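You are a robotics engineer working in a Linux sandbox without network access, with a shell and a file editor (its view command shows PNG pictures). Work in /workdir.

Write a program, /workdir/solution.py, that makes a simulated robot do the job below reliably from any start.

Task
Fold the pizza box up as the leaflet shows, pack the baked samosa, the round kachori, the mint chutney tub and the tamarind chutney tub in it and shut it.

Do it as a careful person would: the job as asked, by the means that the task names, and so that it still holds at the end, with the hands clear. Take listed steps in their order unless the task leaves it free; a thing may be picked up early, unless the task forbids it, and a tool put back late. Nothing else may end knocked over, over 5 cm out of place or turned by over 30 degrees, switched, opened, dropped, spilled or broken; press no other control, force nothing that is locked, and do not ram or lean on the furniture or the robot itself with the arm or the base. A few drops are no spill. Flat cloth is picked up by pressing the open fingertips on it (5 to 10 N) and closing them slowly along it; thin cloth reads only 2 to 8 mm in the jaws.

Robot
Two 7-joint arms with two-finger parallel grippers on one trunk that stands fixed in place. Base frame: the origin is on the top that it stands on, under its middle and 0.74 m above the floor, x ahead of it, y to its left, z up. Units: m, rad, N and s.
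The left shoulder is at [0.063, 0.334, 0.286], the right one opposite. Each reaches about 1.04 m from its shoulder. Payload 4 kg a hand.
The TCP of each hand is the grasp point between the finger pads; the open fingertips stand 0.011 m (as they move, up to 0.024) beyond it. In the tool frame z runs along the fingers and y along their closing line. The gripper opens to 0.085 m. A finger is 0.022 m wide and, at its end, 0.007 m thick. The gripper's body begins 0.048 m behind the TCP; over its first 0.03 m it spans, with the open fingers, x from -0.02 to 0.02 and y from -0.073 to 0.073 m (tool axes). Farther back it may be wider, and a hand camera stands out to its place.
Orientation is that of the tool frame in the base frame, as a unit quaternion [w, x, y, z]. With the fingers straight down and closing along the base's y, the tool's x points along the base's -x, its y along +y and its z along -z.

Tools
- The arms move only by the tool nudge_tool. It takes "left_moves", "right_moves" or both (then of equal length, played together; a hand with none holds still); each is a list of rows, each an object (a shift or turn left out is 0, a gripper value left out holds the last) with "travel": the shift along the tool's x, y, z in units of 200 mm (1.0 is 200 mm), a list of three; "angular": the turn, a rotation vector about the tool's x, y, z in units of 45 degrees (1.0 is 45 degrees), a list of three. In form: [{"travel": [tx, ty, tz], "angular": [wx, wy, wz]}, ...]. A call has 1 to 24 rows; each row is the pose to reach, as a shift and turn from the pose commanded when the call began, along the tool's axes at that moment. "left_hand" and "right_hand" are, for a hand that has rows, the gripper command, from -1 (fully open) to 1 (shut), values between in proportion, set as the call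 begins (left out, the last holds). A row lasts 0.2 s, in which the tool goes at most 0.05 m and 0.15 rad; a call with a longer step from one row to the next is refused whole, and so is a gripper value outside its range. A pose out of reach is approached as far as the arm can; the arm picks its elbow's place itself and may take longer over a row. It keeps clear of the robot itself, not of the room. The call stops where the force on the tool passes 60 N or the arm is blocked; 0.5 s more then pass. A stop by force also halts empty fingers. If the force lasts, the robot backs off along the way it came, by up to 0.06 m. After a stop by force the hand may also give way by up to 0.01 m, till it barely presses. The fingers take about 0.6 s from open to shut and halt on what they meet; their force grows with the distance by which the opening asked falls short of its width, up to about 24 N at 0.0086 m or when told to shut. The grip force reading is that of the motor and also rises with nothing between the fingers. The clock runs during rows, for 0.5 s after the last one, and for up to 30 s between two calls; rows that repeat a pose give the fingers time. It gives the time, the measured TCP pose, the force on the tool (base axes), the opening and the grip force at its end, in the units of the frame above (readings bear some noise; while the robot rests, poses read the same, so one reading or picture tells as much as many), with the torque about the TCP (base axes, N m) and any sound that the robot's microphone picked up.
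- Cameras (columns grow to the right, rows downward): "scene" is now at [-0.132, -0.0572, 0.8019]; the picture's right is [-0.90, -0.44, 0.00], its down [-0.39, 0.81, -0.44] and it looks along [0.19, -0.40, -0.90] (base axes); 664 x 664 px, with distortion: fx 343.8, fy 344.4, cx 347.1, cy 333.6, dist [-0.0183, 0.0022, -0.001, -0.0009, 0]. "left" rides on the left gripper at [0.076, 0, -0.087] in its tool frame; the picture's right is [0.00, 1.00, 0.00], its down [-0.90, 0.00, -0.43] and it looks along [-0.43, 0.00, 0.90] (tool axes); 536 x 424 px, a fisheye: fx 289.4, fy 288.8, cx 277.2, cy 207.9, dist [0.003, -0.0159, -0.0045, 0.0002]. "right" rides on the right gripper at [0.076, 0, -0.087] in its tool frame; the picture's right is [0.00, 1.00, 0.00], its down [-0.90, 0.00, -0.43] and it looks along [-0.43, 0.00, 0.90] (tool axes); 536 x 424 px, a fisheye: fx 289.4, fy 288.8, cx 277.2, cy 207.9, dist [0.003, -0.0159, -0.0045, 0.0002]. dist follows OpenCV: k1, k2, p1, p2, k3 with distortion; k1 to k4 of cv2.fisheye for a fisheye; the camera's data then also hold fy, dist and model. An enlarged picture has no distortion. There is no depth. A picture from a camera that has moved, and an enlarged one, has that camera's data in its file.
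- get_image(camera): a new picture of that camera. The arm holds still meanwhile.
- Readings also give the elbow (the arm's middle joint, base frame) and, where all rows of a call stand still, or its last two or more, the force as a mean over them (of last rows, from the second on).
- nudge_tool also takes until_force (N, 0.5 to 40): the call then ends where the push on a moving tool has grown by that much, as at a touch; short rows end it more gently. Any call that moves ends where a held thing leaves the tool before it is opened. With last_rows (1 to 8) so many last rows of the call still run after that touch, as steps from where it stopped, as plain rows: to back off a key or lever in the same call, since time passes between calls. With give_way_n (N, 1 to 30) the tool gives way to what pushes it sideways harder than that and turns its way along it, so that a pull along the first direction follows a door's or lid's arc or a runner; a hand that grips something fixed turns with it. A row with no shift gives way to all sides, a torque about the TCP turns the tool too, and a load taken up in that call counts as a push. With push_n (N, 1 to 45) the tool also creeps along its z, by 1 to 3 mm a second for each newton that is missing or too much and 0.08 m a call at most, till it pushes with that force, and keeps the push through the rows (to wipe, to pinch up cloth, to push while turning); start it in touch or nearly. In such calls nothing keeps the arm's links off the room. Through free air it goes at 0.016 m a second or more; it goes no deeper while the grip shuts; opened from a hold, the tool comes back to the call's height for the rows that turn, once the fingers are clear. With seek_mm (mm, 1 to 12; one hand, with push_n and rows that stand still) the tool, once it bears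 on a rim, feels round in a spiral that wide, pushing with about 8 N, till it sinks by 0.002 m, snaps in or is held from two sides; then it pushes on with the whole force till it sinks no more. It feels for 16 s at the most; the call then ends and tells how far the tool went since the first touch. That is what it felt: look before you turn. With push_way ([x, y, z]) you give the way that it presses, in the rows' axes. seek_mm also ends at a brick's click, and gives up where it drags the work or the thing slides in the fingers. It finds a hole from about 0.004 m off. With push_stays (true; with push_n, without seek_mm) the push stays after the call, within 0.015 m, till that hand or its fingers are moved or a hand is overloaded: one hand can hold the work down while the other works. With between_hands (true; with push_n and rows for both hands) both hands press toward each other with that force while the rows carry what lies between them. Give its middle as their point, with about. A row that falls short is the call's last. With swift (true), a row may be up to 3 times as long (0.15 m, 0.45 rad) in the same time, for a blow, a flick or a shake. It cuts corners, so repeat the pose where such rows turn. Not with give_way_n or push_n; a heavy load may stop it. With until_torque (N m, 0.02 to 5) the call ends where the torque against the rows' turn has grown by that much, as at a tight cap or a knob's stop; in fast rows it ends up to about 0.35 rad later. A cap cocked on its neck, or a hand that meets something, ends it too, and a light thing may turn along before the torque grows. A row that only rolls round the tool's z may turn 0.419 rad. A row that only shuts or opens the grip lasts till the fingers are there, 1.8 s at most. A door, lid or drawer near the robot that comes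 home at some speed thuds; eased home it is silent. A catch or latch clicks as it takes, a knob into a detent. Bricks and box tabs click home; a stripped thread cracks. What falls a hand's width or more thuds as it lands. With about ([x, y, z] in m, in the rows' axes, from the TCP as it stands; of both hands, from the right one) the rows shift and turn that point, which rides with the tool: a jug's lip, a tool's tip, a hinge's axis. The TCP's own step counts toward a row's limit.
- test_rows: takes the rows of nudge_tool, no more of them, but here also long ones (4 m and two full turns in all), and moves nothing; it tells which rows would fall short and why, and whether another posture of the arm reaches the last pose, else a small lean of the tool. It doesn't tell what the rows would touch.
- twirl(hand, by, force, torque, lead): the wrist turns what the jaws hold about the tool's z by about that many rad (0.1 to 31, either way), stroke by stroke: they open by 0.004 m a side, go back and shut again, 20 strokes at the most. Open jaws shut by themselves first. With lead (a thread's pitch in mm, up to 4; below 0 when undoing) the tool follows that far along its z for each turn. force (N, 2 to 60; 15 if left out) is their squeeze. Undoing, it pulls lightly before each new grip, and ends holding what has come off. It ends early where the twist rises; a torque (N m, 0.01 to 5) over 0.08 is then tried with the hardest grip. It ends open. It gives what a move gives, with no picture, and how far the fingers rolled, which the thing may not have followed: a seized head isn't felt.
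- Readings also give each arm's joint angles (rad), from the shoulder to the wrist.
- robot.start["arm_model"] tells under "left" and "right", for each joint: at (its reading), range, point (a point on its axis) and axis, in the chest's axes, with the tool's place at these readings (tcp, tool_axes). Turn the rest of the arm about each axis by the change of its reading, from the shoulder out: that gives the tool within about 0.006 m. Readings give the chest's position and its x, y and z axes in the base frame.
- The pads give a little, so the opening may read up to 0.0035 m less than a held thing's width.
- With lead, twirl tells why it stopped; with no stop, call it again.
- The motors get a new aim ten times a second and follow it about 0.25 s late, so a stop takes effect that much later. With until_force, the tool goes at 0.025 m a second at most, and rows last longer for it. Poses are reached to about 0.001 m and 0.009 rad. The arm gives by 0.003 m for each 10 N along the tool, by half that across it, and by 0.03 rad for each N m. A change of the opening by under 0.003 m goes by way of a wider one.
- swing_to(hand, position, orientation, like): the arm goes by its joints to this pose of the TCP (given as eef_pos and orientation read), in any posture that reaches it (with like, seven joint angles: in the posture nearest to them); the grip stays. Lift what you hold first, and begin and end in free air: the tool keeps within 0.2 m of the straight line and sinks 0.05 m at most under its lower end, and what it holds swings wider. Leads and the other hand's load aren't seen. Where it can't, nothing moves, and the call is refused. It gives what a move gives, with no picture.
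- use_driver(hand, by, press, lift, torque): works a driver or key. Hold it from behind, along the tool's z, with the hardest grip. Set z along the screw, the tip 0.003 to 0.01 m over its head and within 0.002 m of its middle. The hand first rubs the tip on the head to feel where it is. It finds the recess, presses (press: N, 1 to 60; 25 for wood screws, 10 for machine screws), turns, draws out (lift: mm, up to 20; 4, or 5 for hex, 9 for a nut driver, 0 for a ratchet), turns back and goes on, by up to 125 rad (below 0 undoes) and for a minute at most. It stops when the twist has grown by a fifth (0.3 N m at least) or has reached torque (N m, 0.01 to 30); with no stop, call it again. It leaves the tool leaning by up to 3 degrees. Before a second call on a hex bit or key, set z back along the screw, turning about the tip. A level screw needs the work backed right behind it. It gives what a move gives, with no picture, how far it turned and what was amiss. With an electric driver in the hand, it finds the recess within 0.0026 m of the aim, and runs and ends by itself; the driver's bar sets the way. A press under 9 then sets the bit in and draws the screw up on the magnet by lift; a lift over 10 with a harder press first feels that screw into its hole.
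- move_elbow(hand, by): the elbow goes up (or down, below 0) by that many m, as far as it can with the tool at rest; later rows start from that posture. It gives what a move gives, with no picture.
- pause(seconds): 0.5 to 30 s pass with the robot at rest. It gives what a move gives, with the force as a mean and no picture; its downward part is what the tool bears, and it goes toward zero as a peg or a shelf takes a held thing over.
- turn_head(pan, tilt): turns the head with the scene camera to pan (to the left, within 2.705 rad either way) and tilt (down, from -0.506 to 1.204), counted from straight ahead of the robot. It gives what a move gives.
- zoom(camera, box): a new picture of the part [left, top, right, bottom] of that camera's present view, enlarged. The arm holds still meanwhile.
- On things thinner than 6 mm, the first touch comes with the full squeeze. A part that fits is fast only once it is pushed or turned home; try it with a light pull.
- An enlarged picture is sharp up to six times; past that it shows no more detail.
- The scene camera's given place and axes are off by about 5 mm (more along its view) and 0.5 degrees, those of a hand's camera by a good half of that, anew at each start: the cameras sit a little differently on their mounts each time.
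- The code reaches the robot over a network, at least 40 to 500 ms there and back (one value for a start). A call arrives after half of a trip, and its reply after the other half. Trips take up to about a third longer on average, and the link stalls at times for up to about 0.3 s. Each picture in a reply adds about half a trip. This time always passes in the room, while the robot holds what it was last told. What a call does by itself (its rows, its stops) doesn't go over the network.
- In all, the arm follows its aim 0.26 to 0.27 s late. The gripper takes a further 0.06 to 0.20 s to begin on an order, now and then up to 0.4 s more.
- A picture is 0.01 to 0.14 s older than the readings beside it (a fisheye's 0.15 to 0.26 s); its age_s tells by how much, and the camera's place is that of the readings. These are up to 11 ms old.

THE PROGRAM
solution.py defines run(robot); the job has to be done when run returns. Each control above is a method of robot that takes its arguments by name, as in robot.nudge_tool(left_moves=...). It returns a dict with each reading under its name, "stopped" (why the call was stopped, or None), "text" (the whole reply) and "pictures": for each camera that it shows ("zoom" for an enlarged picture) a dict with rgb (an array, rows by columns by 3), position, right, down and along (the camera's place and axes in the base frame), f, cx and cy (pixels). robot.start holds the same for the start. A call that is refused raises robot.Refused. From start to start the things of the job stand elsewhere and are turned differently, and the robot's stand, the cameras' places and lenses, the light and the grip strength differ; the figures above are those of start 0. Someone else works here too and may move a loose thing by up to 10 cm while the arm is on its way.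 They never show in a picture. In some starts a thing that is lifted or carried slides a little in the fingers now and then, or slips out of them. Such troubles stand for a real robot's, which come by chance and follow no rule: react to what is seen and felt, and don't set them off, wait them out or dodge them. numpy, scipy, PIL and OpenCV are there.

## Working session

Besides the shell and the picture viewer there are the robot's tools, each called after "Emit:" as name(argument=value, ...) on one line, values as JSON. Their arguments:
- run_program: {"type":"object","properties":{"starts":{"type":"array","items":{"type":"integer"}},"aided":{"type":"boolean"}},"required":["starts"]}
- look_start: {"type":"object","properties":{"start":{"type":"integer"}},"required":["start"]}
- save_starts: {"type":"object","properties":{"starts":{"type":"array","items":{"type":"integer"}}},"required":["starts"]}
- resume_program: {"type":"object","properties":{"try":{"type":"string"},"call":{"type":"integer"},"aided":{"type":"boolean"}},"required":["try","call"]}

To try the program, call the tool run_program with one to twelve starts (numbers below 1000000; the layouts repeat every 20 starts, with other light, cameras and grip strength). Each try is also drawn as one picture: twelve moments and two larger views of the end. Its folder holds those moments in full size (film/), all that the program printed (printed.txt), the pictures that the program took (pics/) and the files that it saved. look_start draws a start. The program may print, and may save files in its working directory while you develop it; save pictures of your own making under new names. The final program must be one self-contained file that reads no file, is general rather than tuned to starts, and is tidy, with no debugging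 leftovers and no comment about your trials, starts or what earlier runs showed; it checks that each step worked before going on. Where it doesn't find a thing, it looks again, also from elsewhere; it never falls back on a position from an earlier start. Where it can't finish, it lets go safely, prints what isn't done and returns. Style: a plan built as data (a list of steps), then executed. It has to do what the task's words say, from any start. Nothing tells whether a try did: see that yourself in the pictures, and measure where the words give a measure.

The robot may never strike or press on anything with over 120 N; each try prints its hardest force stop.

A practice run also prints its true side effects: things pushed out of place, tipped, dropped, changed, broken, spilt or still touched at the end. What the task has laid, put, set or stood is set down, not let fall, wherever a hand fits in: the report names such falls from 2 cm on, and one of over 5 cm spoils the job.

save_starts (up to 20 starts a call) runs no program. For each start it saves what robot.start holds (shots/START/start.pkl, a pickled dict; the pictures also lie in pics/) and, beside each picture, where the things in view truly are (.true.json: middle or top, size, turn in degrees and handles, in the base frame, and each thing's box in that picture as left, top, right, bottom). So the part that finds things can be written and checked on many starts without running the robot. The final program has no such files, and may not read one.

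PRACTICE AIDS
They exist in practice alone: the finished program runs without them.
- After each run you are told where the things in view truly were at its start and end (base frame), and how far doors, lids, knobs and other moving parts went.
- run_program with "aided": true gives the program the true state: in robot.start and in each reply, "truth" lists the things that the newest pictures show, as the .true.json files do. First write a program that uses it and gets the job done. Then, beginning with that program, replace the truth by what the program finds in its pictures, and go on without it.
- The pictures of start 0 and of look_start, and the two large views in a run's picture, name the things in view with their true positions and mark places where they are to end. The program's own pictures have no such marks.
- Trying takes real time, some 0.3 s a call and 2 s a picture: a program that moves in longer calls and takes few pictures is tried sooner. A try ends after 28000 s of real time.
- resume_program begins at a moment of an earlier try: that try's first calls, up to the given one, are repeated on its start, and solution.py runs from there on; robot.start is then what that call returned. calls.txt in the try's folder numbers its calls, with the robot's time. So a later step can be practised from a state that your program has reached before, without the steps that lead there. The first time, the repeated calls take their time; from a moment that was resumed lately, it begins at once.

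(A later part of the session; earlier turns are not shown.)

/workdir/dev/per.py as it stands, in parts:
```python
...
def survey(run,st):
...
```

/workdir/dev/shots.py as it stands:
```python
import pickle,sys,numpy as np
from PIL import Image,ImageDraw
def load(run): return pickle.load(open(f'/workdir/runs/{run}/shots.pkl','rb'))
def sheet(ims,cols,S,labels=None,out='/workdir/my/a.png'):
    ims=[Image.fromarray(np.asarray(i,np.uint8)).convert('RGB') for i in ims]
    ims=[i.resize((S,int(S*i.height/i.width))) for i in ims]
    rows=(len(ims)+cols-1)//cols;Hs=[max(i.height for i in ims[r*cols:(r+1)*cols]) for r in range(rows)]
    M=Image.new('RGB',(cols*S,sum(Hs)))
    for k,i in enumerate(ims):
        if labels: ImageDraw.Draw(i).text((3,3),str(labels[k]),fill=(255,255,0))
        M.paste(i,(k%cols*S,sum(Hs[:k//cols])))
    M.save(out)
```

View /workdir/my/a.png

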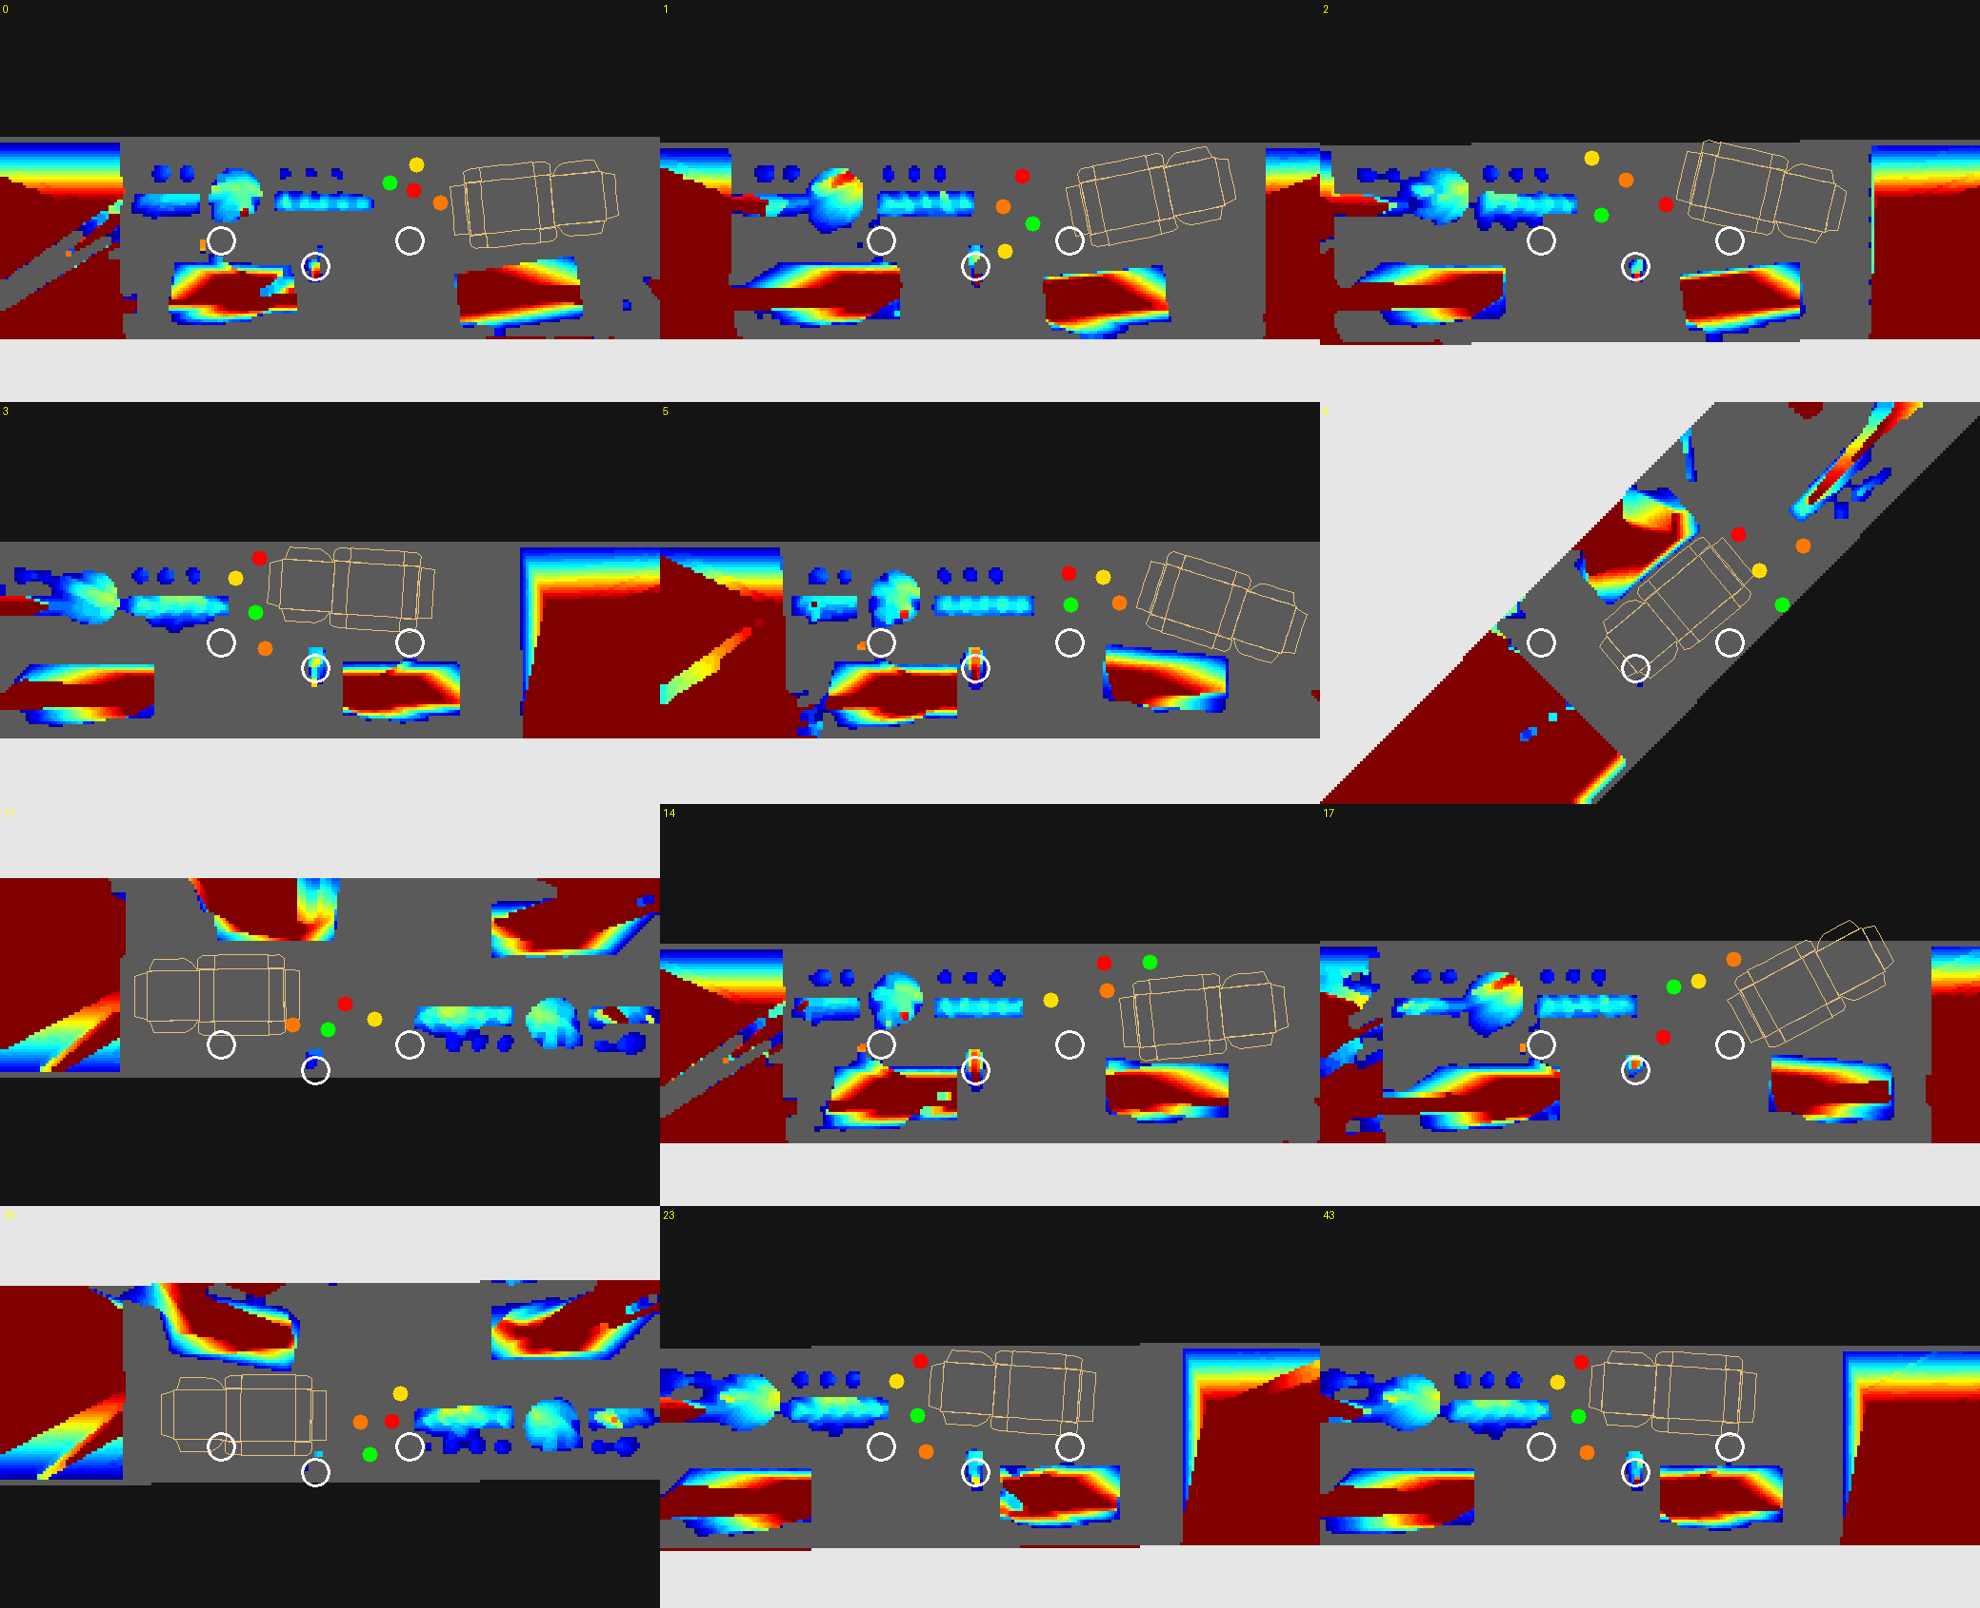

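```bash
cd /workdir
grep -A12 -n "roll" runs/034_start23/printed.txt | cut -c1-200 | head -24; cat dev/t12.py; sed -n 1,200p dev/sim.py; python3 - <<'E'
import re
t=sum(float(m) for m in re.findall(r' rt([\d.]+) ',open('/workdir/runs/036_start3/log.txt').read()));print('sum rt',t)
E
ls -la --time-style=full-iso runs/036_start3/solution.py runs/036_start3/pics/001_scene.png runs/036_start3/pics/419_right.png runs/036_start3/film.png runs/036_start23/film.png| cut -c30-
```

```text
from t2 import *
import sys
H=[(12,90),(-20,92),(-38,82),(-44,64),(-50,46),(-68,36),(-56,18)]
for name,T in dict(flat=[(-39,10),(-8,10)],rise=[(-42,6),(-36,6),(-12,20)],rise2=[(-42,5),(-37,5),(-15,26)],rise3=[(-42,5),(-34,5),(-24,16),(-8,22)],high=[(-42,8),(-36,8),(-24,20),(-8,26)]).items():
  out=[]
  for seed in range(6):
    r=np.random.default_rng(seed); off=r.normal(0,.0015,2)
    s=start(85,82,mu=r.uniform(.55,.75),pad_mu=r.uniform(.55,.75),err=.001,seed=seed,now={"front wall":54,"wall top":14,"inner wall":10})
    s.put("right",f(*on((53,14,10),.04)),0)
    s.go("right",[f(*np.array(p)/1000+off) for p in H],stride=.02); F=[]
    for P in through(s.aim["right"],[f(*np.array(p)/1000+off) for p in T],.002):
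        s.go("right",[P],after=.01)
        if s.locked: break
        F.append(s.force("right"))
    F=np.array(F); out.append("%d Fy%2.0f Fz%3.0f u%3.0f"%(s.locked,F[:,1].max(),F[:,2].min(),-(P[1,3]+.0965+.011)*-1000*-1))
  print(name," | ".join(out))
# my own rough MuJoCo model of the card and two floating hands, for trying out strokes
import glob, numpy as np, mujoco, cv2
from scipy.spatial import ConvexHull
S = {}
exec("".join(open(f).read() for f in sorted(glob.glob('/workdir/dev/src/[0-2]*.py'))), S)
globals().update({k: v for k, v in S.items() if not k.startswith('__')})
np.set_printoptions(precision=3, suppress=True, linewidth=200)
def s(v): return " ".join("%.6g" % x for x in np.ravel(v))
def quat(P):
    x, y, z, w = Rotation.from_matrix(P[:3, :3]).as_quat(); return s([w, x, y, z])
NAMES = [n for n in PANELS if n != "floor"]
def brief(n): return "".join(w[0] for w in n.split()) if n != "flap" else "fl"
ITEMS = dict(a=(0.028, 0.0135), b=(0.028, 0.013), c=(0.024, 0.016), d=(0.024, 0.016))
TAB = .052
SOFT = [.005, .95, .99]
def make(mu, pad_mu, fixed, items, edge):
    assets = []
    def mesh(name, v): assets.append(f'<mesh name="{name}" vertex="{s(v)}"/>'); return f'type="mesh" mesh="{name}"'
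    def body(n):
        p = PANELS[n]; v = [(x, y, z) for x, y in p.outline for z in (-CARD / 2, CARD / 2)]
        o = p.outline
        if len(o) == 4 and abs(o[0, 1] - o[1, 1]) < 1e-9: g = f'type="box" pos="{s(list((o.min(0)+o.max(0))/2)+[0])}" size="{s(list((o.max(0)-o.min(0))/2)+[CARD/2])}"'
        else: g = mesh(brief(n), v)
        j = ('' if fixed == 2 else '<freejoint name="box"/>') if n == "floor" else f'<joint name="{n}" axis="0 -1 0" range="-172 172" armature="{2e-5 if "ear" in n else 6e-5}" damping="{.001 if "ear" in n else .004}" solreflimit=".004 1" solreffriction=".004 1" solimpfriction=".99 .999 .001"/>'
        x = ("".join(f'<geom name="tab {k}" type="box" pos="{(TAB+.048)/2} {y} 0" size="{(TAB-.048)/2} .017 .0015" mass="1e-5" contype="4" conaffinity="0" friction="{mu}"/>' for k, y in (("a", .05), ("b", -.05))) if n == "inner wall" else
             f'<geom name="slot plate" type="box" pos="0 {-.0878+.04} 0" size=".08 .04 .0015" mass="1e-5" contype="0" conaffinity="4" friction="{mu}"/>' if n == "floor" else "")
        j += x
        return (f'<body name="{n}" pos="{s(p.crease[:3,3])}" quat="{quat(p.crease)}">{j}<geom name="{n}" {g} density="{170*(250 if n=="floor" and fixed else 1)}" friction="{mu}" {'contype="0" conaffinity="0"' if fixed == 2 and ("back" in n or "wing" in n or n in ("lid", "flap")) else ""}/>'
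                + "".join(body(c) for c in PANELS if PANELS[c].parent == n) + '</body>')
    hands = acts = eq = ""
    for h in HANDS:
        fing = ""
        for sg, t in ((1, "p"), (-1, "m")):
            fol = [(x, sg * y, z) for x in (-.0115, .0115) for y, z in ((.004, -.020), (.009, -.020), (.004, -.040), (.018, -.035), (.012, -.066), (.040, -.046), (.040, -.062))]
            fing += f'''<body name="{h}{t}"><joint name="{h}{t}y" type="slide" axis="0 {sg} 0" armature="1" damping="250"/><joint name="{h}{t}z" type="slide" axis="0 0 1" armature="1"/>
              <geom name="{h}{t}pad" class="h" type="box" size=".011 .00375 .01875" pos="0 {sg*.00375} -.01875" priority="1" friction="{pad_mu}"/>
              <geom name="{h}{t}fol" class="h" {mesh(h+t, fol)}/><geom name="{h}{t}cou" class="h" type="box" size=".0135 .008 .02" pos="0 {sg*.036} -.078"/></body>'''
            acts += f'<position name="{h}{t}y" joint="{h}{t}y" kp="5600" forcerange="-24 24"/><position name="{h}{t}z" joint="{h}{t}z" kp="50000" kv="300"/>'
        eq += f'<joint joint1="{h}py" joint2="{h}my" solref=".004 1"/>'
        js = "".join(f'<joint name="{h}{i}" type="slide" axis="{s(np.eye(3)[i])}" frictionloss="1.0" armature="3" solimpfriction=".99 .999 .001"/>' for i in range(3)) + "".join(f'<joint name="{h}{3+i}" axis="{s(np.eye(3)[2-i])}" armature=".03"/>' for i in range(3))
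        acts += "".join(f'<position name="{h}{i}" joint="{h}{i}" kp="{2100 if i<3 else 33}" kv="{160 if i<3 else 2}"/>' for i in range(6))
        hands += f'''<body name="{h}0" gravcomp="1">{js}<inertial pos="0 0 0" mass=".01" diaginertia="1e-5 1e-5 1e-5"/><body name="{h}" quat="{quat(DOWN)}">
          <geom name="{h}body" class="h" type="box" size=".03 .0375 .04" pos="0 0 -.088"/><geom name="{h}wrist" class="h" type="box" size=".04 .04 .08" pos="0 0 -.2"/>
          <geom name="{h}cam" class="h" type="box" size=".014 .02 .015" pos=".076 0 -.1"/>{fing}</body></body>'''
    food = "".join(f'<body name="{n}" pos="{.035*(1 if i%2 else -1)} {.035*(1 if i//2 else -1)} {z+.0031}"><freejoint/><geom name="{n}" type="box" size="{r*.85} {r*.85} {z}" mass="{items/4}" friction=".6"/></body>' for i, (n, (r, z)) in enumerate(ITEMS.items())) if items else ""
    box = body("floor")
    return f'''<mujoco><option timestep=".001" integrator="implicitfast" cone="elliptic" impratio="10"/>
    <default><geom solref="{SOFT[0]} 1" solimp="{SOFT[1]} {SOFT[2]} .001"/><default class="h"><geom mass="1e-4" contype="2" conaffinity="1" friction=".5"/></default></default>
    <asset>{"".join(assets)}</asset><worldbody><geom name="table" type="plane" size="1 1 .1" friction=".38" priority="2"/>{box}{food}{hands}</worldbody>
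    <contact>{"".join(f'<exclude body1="floor" body2="{n}"/>' for n in PANELS if PANELS[n].parent == "floor")}</contact><equality>{eq}</equality><actuator>{acts}</actuator></mujoco>'''

class Sim:
    def __init__(m_, rest={}, mu=0.5, pad_mu=0.8, fixed=False, items=0, err=0.0, seed=0, My=0.2, band=0.008, now={}, locked=False, edge=None):
        self = m_
        self.m = m = mujoco.MjModel.from_xml_string(make(mu, pad_mu, fixed, items, edge)); self.d = d = mujoco.MjData(m)
        self.rng = np.random.default_rng(seed); self.err = err
        self.J = np.array([m.joint(n).id for n in NAMES]); self.Q = m.jnt_qposadr[self.J]
        self.My = np.array([My / 4 if "ear" in n else My for n in NAMES])
        m.dof_frictionloss[m.jnt_dofadr[self.J]] = band * self.My / 0.2
        self.rest = np.array([rest.get(n, 0.) for n in NAMES])
        self.peak = np.where(self.rest != 0, np.sign(self.rest) * (abs(self.rest) / .53 + 10), 20.)
        d.qpos[self.Q] = np.radians([now.get(n, r) for n, r in zip(NAMES, self.rest)])
        self.locked = locked; self.aim = {}; self.width = {}; self.film = []; self.t = 0; self.fmax = 0; self.bias = {h: np.zeros(3) for h in HANDS}
        self.A = {h: [m.actuator(f"{h}{i}").id for i in range(6)] for h in HANDS}
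        self.HQ = {h: [m.joint(f"{h}{i}").qposadr[0] for i in range(6)] for h in HANDS}
        self.G = {h: [m.actuator(f"{h}{t}").id for t in ("py", "my", "pz", "mz")] for h in HANDS}
        self.GQ = {h: [m.joint(f"{h}{t}").qposadr[0] for t in ("py", "my", "pz", "mz")] for h in HANDS}
        self.put("left", shift(-.5, 0, .5) @ DOWN, 0); self.put("right", shift(.5, 0, .5) @ DOWN, 0)
    def six(self, h, P, near=None):
        e = Rotation.from_matrix(P[:3, :3] @ DOWN[:3, :3]).as_euler("ZYX")
        if near is not None: e[0] = near[3] + (e[0] - near[3] + np.pi) % (2 * np.pi) - np.pi
        return np.r_[P[:3, 3], e]
    def put(self, h, P, w):
        d = self.d; d.qpos[self.HQ[h]] = d.ctrl[self.A[h]] = self.six(h, P); self.aim[h] = P; self.width[h] = w
        d.qpos[self.GQ[h]] = d.ctrl[self.G[h]] = [w / 2, w / 2, tip_length(w), tip_length(w)]; self.bias[h] = np.zeros(3); self.crease(); mujoco.mj_forward(self.m, d)
    def crease(self):
        m, d = self.m, self.d; a = np.degrees(d.qpos[self.Q])
        k = self.My / np.maximum(abs(self.peak - self.rest), 20)
        fwd = (abs(a) > abs(self.peak)) & (abs(k * (a - self.rest)) > self.My)
        self.peak = np.where(fwd, a, self.peak); self.rest = np.where(fwd, np.sign(a) * np.minimum(.53 * (abs(a) - 10), abs(a) - 20), self.rest)
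        back = ~fwd & (abs(k * (a - self.rest)) > self.My * 1.001)
        self.rest = np.where(back, a - np.sign(a - self.rest) * self.My / k, self.rest)
        m.jnt_stiffness[self.J] = np.degrees(self.My / np.maximum(abs(self.peak - self.rest), 20)); m.qpos_spring[self.Q] = np.radians(self.rest)
        if not self.locked and abs(a[0] - 90) < 6 and abs(a[:3].sum() - 270) < 12:
            tip = place(inv(self.body("floor")) @ self.body("inner wall"), (0.049, 0, 0))
            if abs(tip[1] + .0898) < .002: self.locked = True
        if self.locked: m.jnt_stiffness[self.J[:3]] = 10; m.qpos_spring[self.Q[:3]] = np.pi / 2
    def body(self, n):
        b = self.d.body(n); return frame(b.xmat.reshape(3, 3), b.xpos)
    def pose(self, h): return self.body(h)
    def opening(self, h): return self.d.qpos[self.GQ[h][:2]].sum()
    def force(self, h):
        f = np.zeros(3); c6 = np.zeros(6)
        for i, c in enumerate(self.d.contact):
            for g, sg in ((c.geom1, -1), (c.geom2, 1)):
                if self.m.geom(g).name.startswith(h) and " " not in self.m.geom(g).name:
                    mujoco.mj_contactForce(self.m, self.d, i, c6); f += sg * c.frame.reshape(3, 3).T @ c6[:3]
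        return f
    def touching(self, least=1.0):
        out = {}; c6 = np.zeros(6)
        for i, c in enumerate(self.d.contact):
            mujoco.mj_contactForce(self.m, self.d, i, c6); k = "/".join(brief(n) if " " in n else n for n in (self.m.geom(c.geom1).name, self.m.geom(c.geom2).name))
            out[k] = out.get(k, 0) + c6[0]
        return " ".join(f"{k}:{v:.0f}" for k, v in out.items() if v > least)
    @property
    def angles(self): return dict(zip(NAMES, np.degrees(self.d.qpos[self.Q])))
    def box(self): return Box(self.body("floor") @ shift(z=-CARD / 2), self.angles)
    def both(self, paths, widths={}, stride=0.046, after=0.3):
        rows = {h: through(self.aim[h], p, stride) for h, p in paths.items()}; d = self.d
        self.width.update(widths)
        for h in rows: self.bias[h] = 0.6 * self.bias[h] + 0.8 * self.rng.normal(0, self.err, 3)
        for i in range(max(map(len, rows.values())) + 1):
            a = {h: d.ctrl[self.A[h]].copy() for h in rows}; last = i == max(map(len, rows.values()))
            b = {h: self.six(h, shift(*self.bias[h]) @ r[min(i, len(r) - 1)], a[h]) for h, r in rows.items()}
            n = int(after * 100) if last else 20
            for k in range(n):
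                for h in rows: d.ctrl[self.A[h]] = a[h] + (b[h] - a[h]) * (k + 1) / n
                for h in HANDS:
                    w = self.width[h]; g = d.ctrl[self.G[h][0]]; g += np.clip((w / 2 if w > 0 else -.005) - g, -.0007, .0007)
                    o = max(self.opening(h), 0); d.ctrl[self.G[h]] = [max(g, 0) if o < .001 else g] * 2 + [tip_length(o)] * 2
                self.crease(); mujoco.mj_step(self.m, d, 10)
            self.fmax = max([self.fmax] + [norm(self.force(h)) for h in rows])
        for h, r in rows.items(): self.aim[h] = r[-1]
    def go(self, h, poses, width=None, stride=0.046, after=0.3): self.both({h: poses}, {} if width is None else {h: width}, stride, after)
    def text(self, only=None): return " ".join(f"{brief(n)}={a:.0f}" for n, a in self.angles.items() if abs(a) > 1.5 and (only is None or brief(n) in only.split())) + " LOCK" * self.locked
    def note(self, tag, h=None, only=None):
        print(tag, self.text(only), *(["F", self.force(h).round(1)] if h else []), "|", self.touching()); self.snap(tag)
    def snap(self, tag):
        m, d = self.m, self.d; faces = []
        for g in range(1, m.ngeom):
            if m.geom_type[g] == 6: v = np.array([(x, y, z) for x in (-1, 1) for y in (-1, 1) for z in (-1, 1)]) * m.geom_size[g]
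            else: i = m.geom_dataid[g]; v = m.mesh_vert[m.mesh_vertadr[i]:m.mesh_vertadr[i] + m.mesh_vertnum[i]]
            n = m.geom(g).name
            faces.append((v @ d.geom_xmat[g].reshape(3, 3).T + d.geom_xpos[g], (0, 0, 200) if "ear" in n else (0, 150, 0) if "wing" in n else (200, 0, 200) if "side" in n else (0, 90, 160) if n in PANELS else (200, 120, 0) if n.startswith("left") else (60, 60, 60)))
        self.film.append((tag, faces))
    def save(self, views=((90, 0),), centre=(0, 0, .05), span=.3, size=330, cols=4):
        ims = []
        for tag, faces in self.film:
            for az, el in views:
                r, u = np.array([cos(az), sin(az), 0]), np.array([-sin(az) * sin(el), cos(az) * sin(el), cos(el)])
                im = np.full((size, size, 3), 255, np.uint8)
                for v, col in faces:
                    p = np.c_[(v - centre) @ r, -(v - centre) @ u] / span * size + size / 2
                    cv2.polylines(im, [cv2.convexHull((p * 16).astype(np.int32))], True, col, 1, cv2.LINE_AA, 4)
                cv2.putText(im, str(tag), (3, 12), 0, .45, (0, 0, 0)); im[-1] = im[:, -1] = 128; ims.append(im)
        ims += [ims[0] * 0 + 255] * (-len(ims) % cols)
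        cv2.imwrite('/workdir/my/a.png', np.vstack([np.hstack(ims[i:i + cols]) for i in range(0, len(ims), cols)]))
def poker(spot, lean=0, stoop=0, flip=1):
    return (spot @ rx(lean) @ ry(-stoop) @ shift(PAD_HALF, PAD_THICK * np.sign(lean), tip_length(0)) @ rz(90 + 90 * flip) @ DOWN)
def back_face(crease, u, z, width, lean=0, stoop=0, flip=1):
    return (crease @ shift(u, 0, z) @ rx(lean) @ ry(-stoop) @ shift(width / 2 + PAD_THICK, PAD_HALF * np.sign(lean), tip_length(width)) @ rz(90 * flip) @ DOWN)
B0 = Box(np.eye(4))
sum rt 982.3
816 1970-01-01 00:00:00.000000000 +0000 runs/036_start23/film.png
875 1970-01-01 00:00:00.000000000 +0000 runs/036_start3/film.png
050 1970-01-01 00:00:00.000000000 +0000 runs/036_start3/pics/001_scene.png
997 1970-01-01 00:00:00.000000000 +0000 runs/036_start3/pics/419_right.png
958 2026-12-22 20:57:07.402020557 +0000 runs/036_start3/solution.py
```

```bash
cd /workdir; ls; ls dev dev/src; wc -l dev/src/*
```

```text
__pycache__
dev
my
pics
runs
shots
solution.py
start0
dev:
aid.py
cam.py
cma.py
e1.py
e10.py
e11.py
e12.py
e2.py
e3.py
e4.py
e5.py
e6.py
e7.py
e8.py
e9.py
fake.py
kin0.py
mont.py
ov.py
per.py
shots.py
sim.py
src
t1.py
t10.py
t11.py
t12.py
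t13.py
t14.py
t15.py
t16.py
t17.py
t18.py
t2.py
t3.py
t4.py
t5.py
t6.py
t7.py
t8.py
t9.py
truescene.py
x.sh
xlib.py

dev/src:
00_head.py
10_arm.py
20_box.py
30_photo.py
40_scene.py
50_plan.py
60_job.py
  108 dev/src/00_head.py
  198 dev/src/10_arm.py
   69 dev/src/20_box.py
  193 dev/src/30_photo.py
  162 dev/src/40_scene.py
  135 dev/src/50_plan.py
  500 dev/src/60_job.py
 1365 total
```

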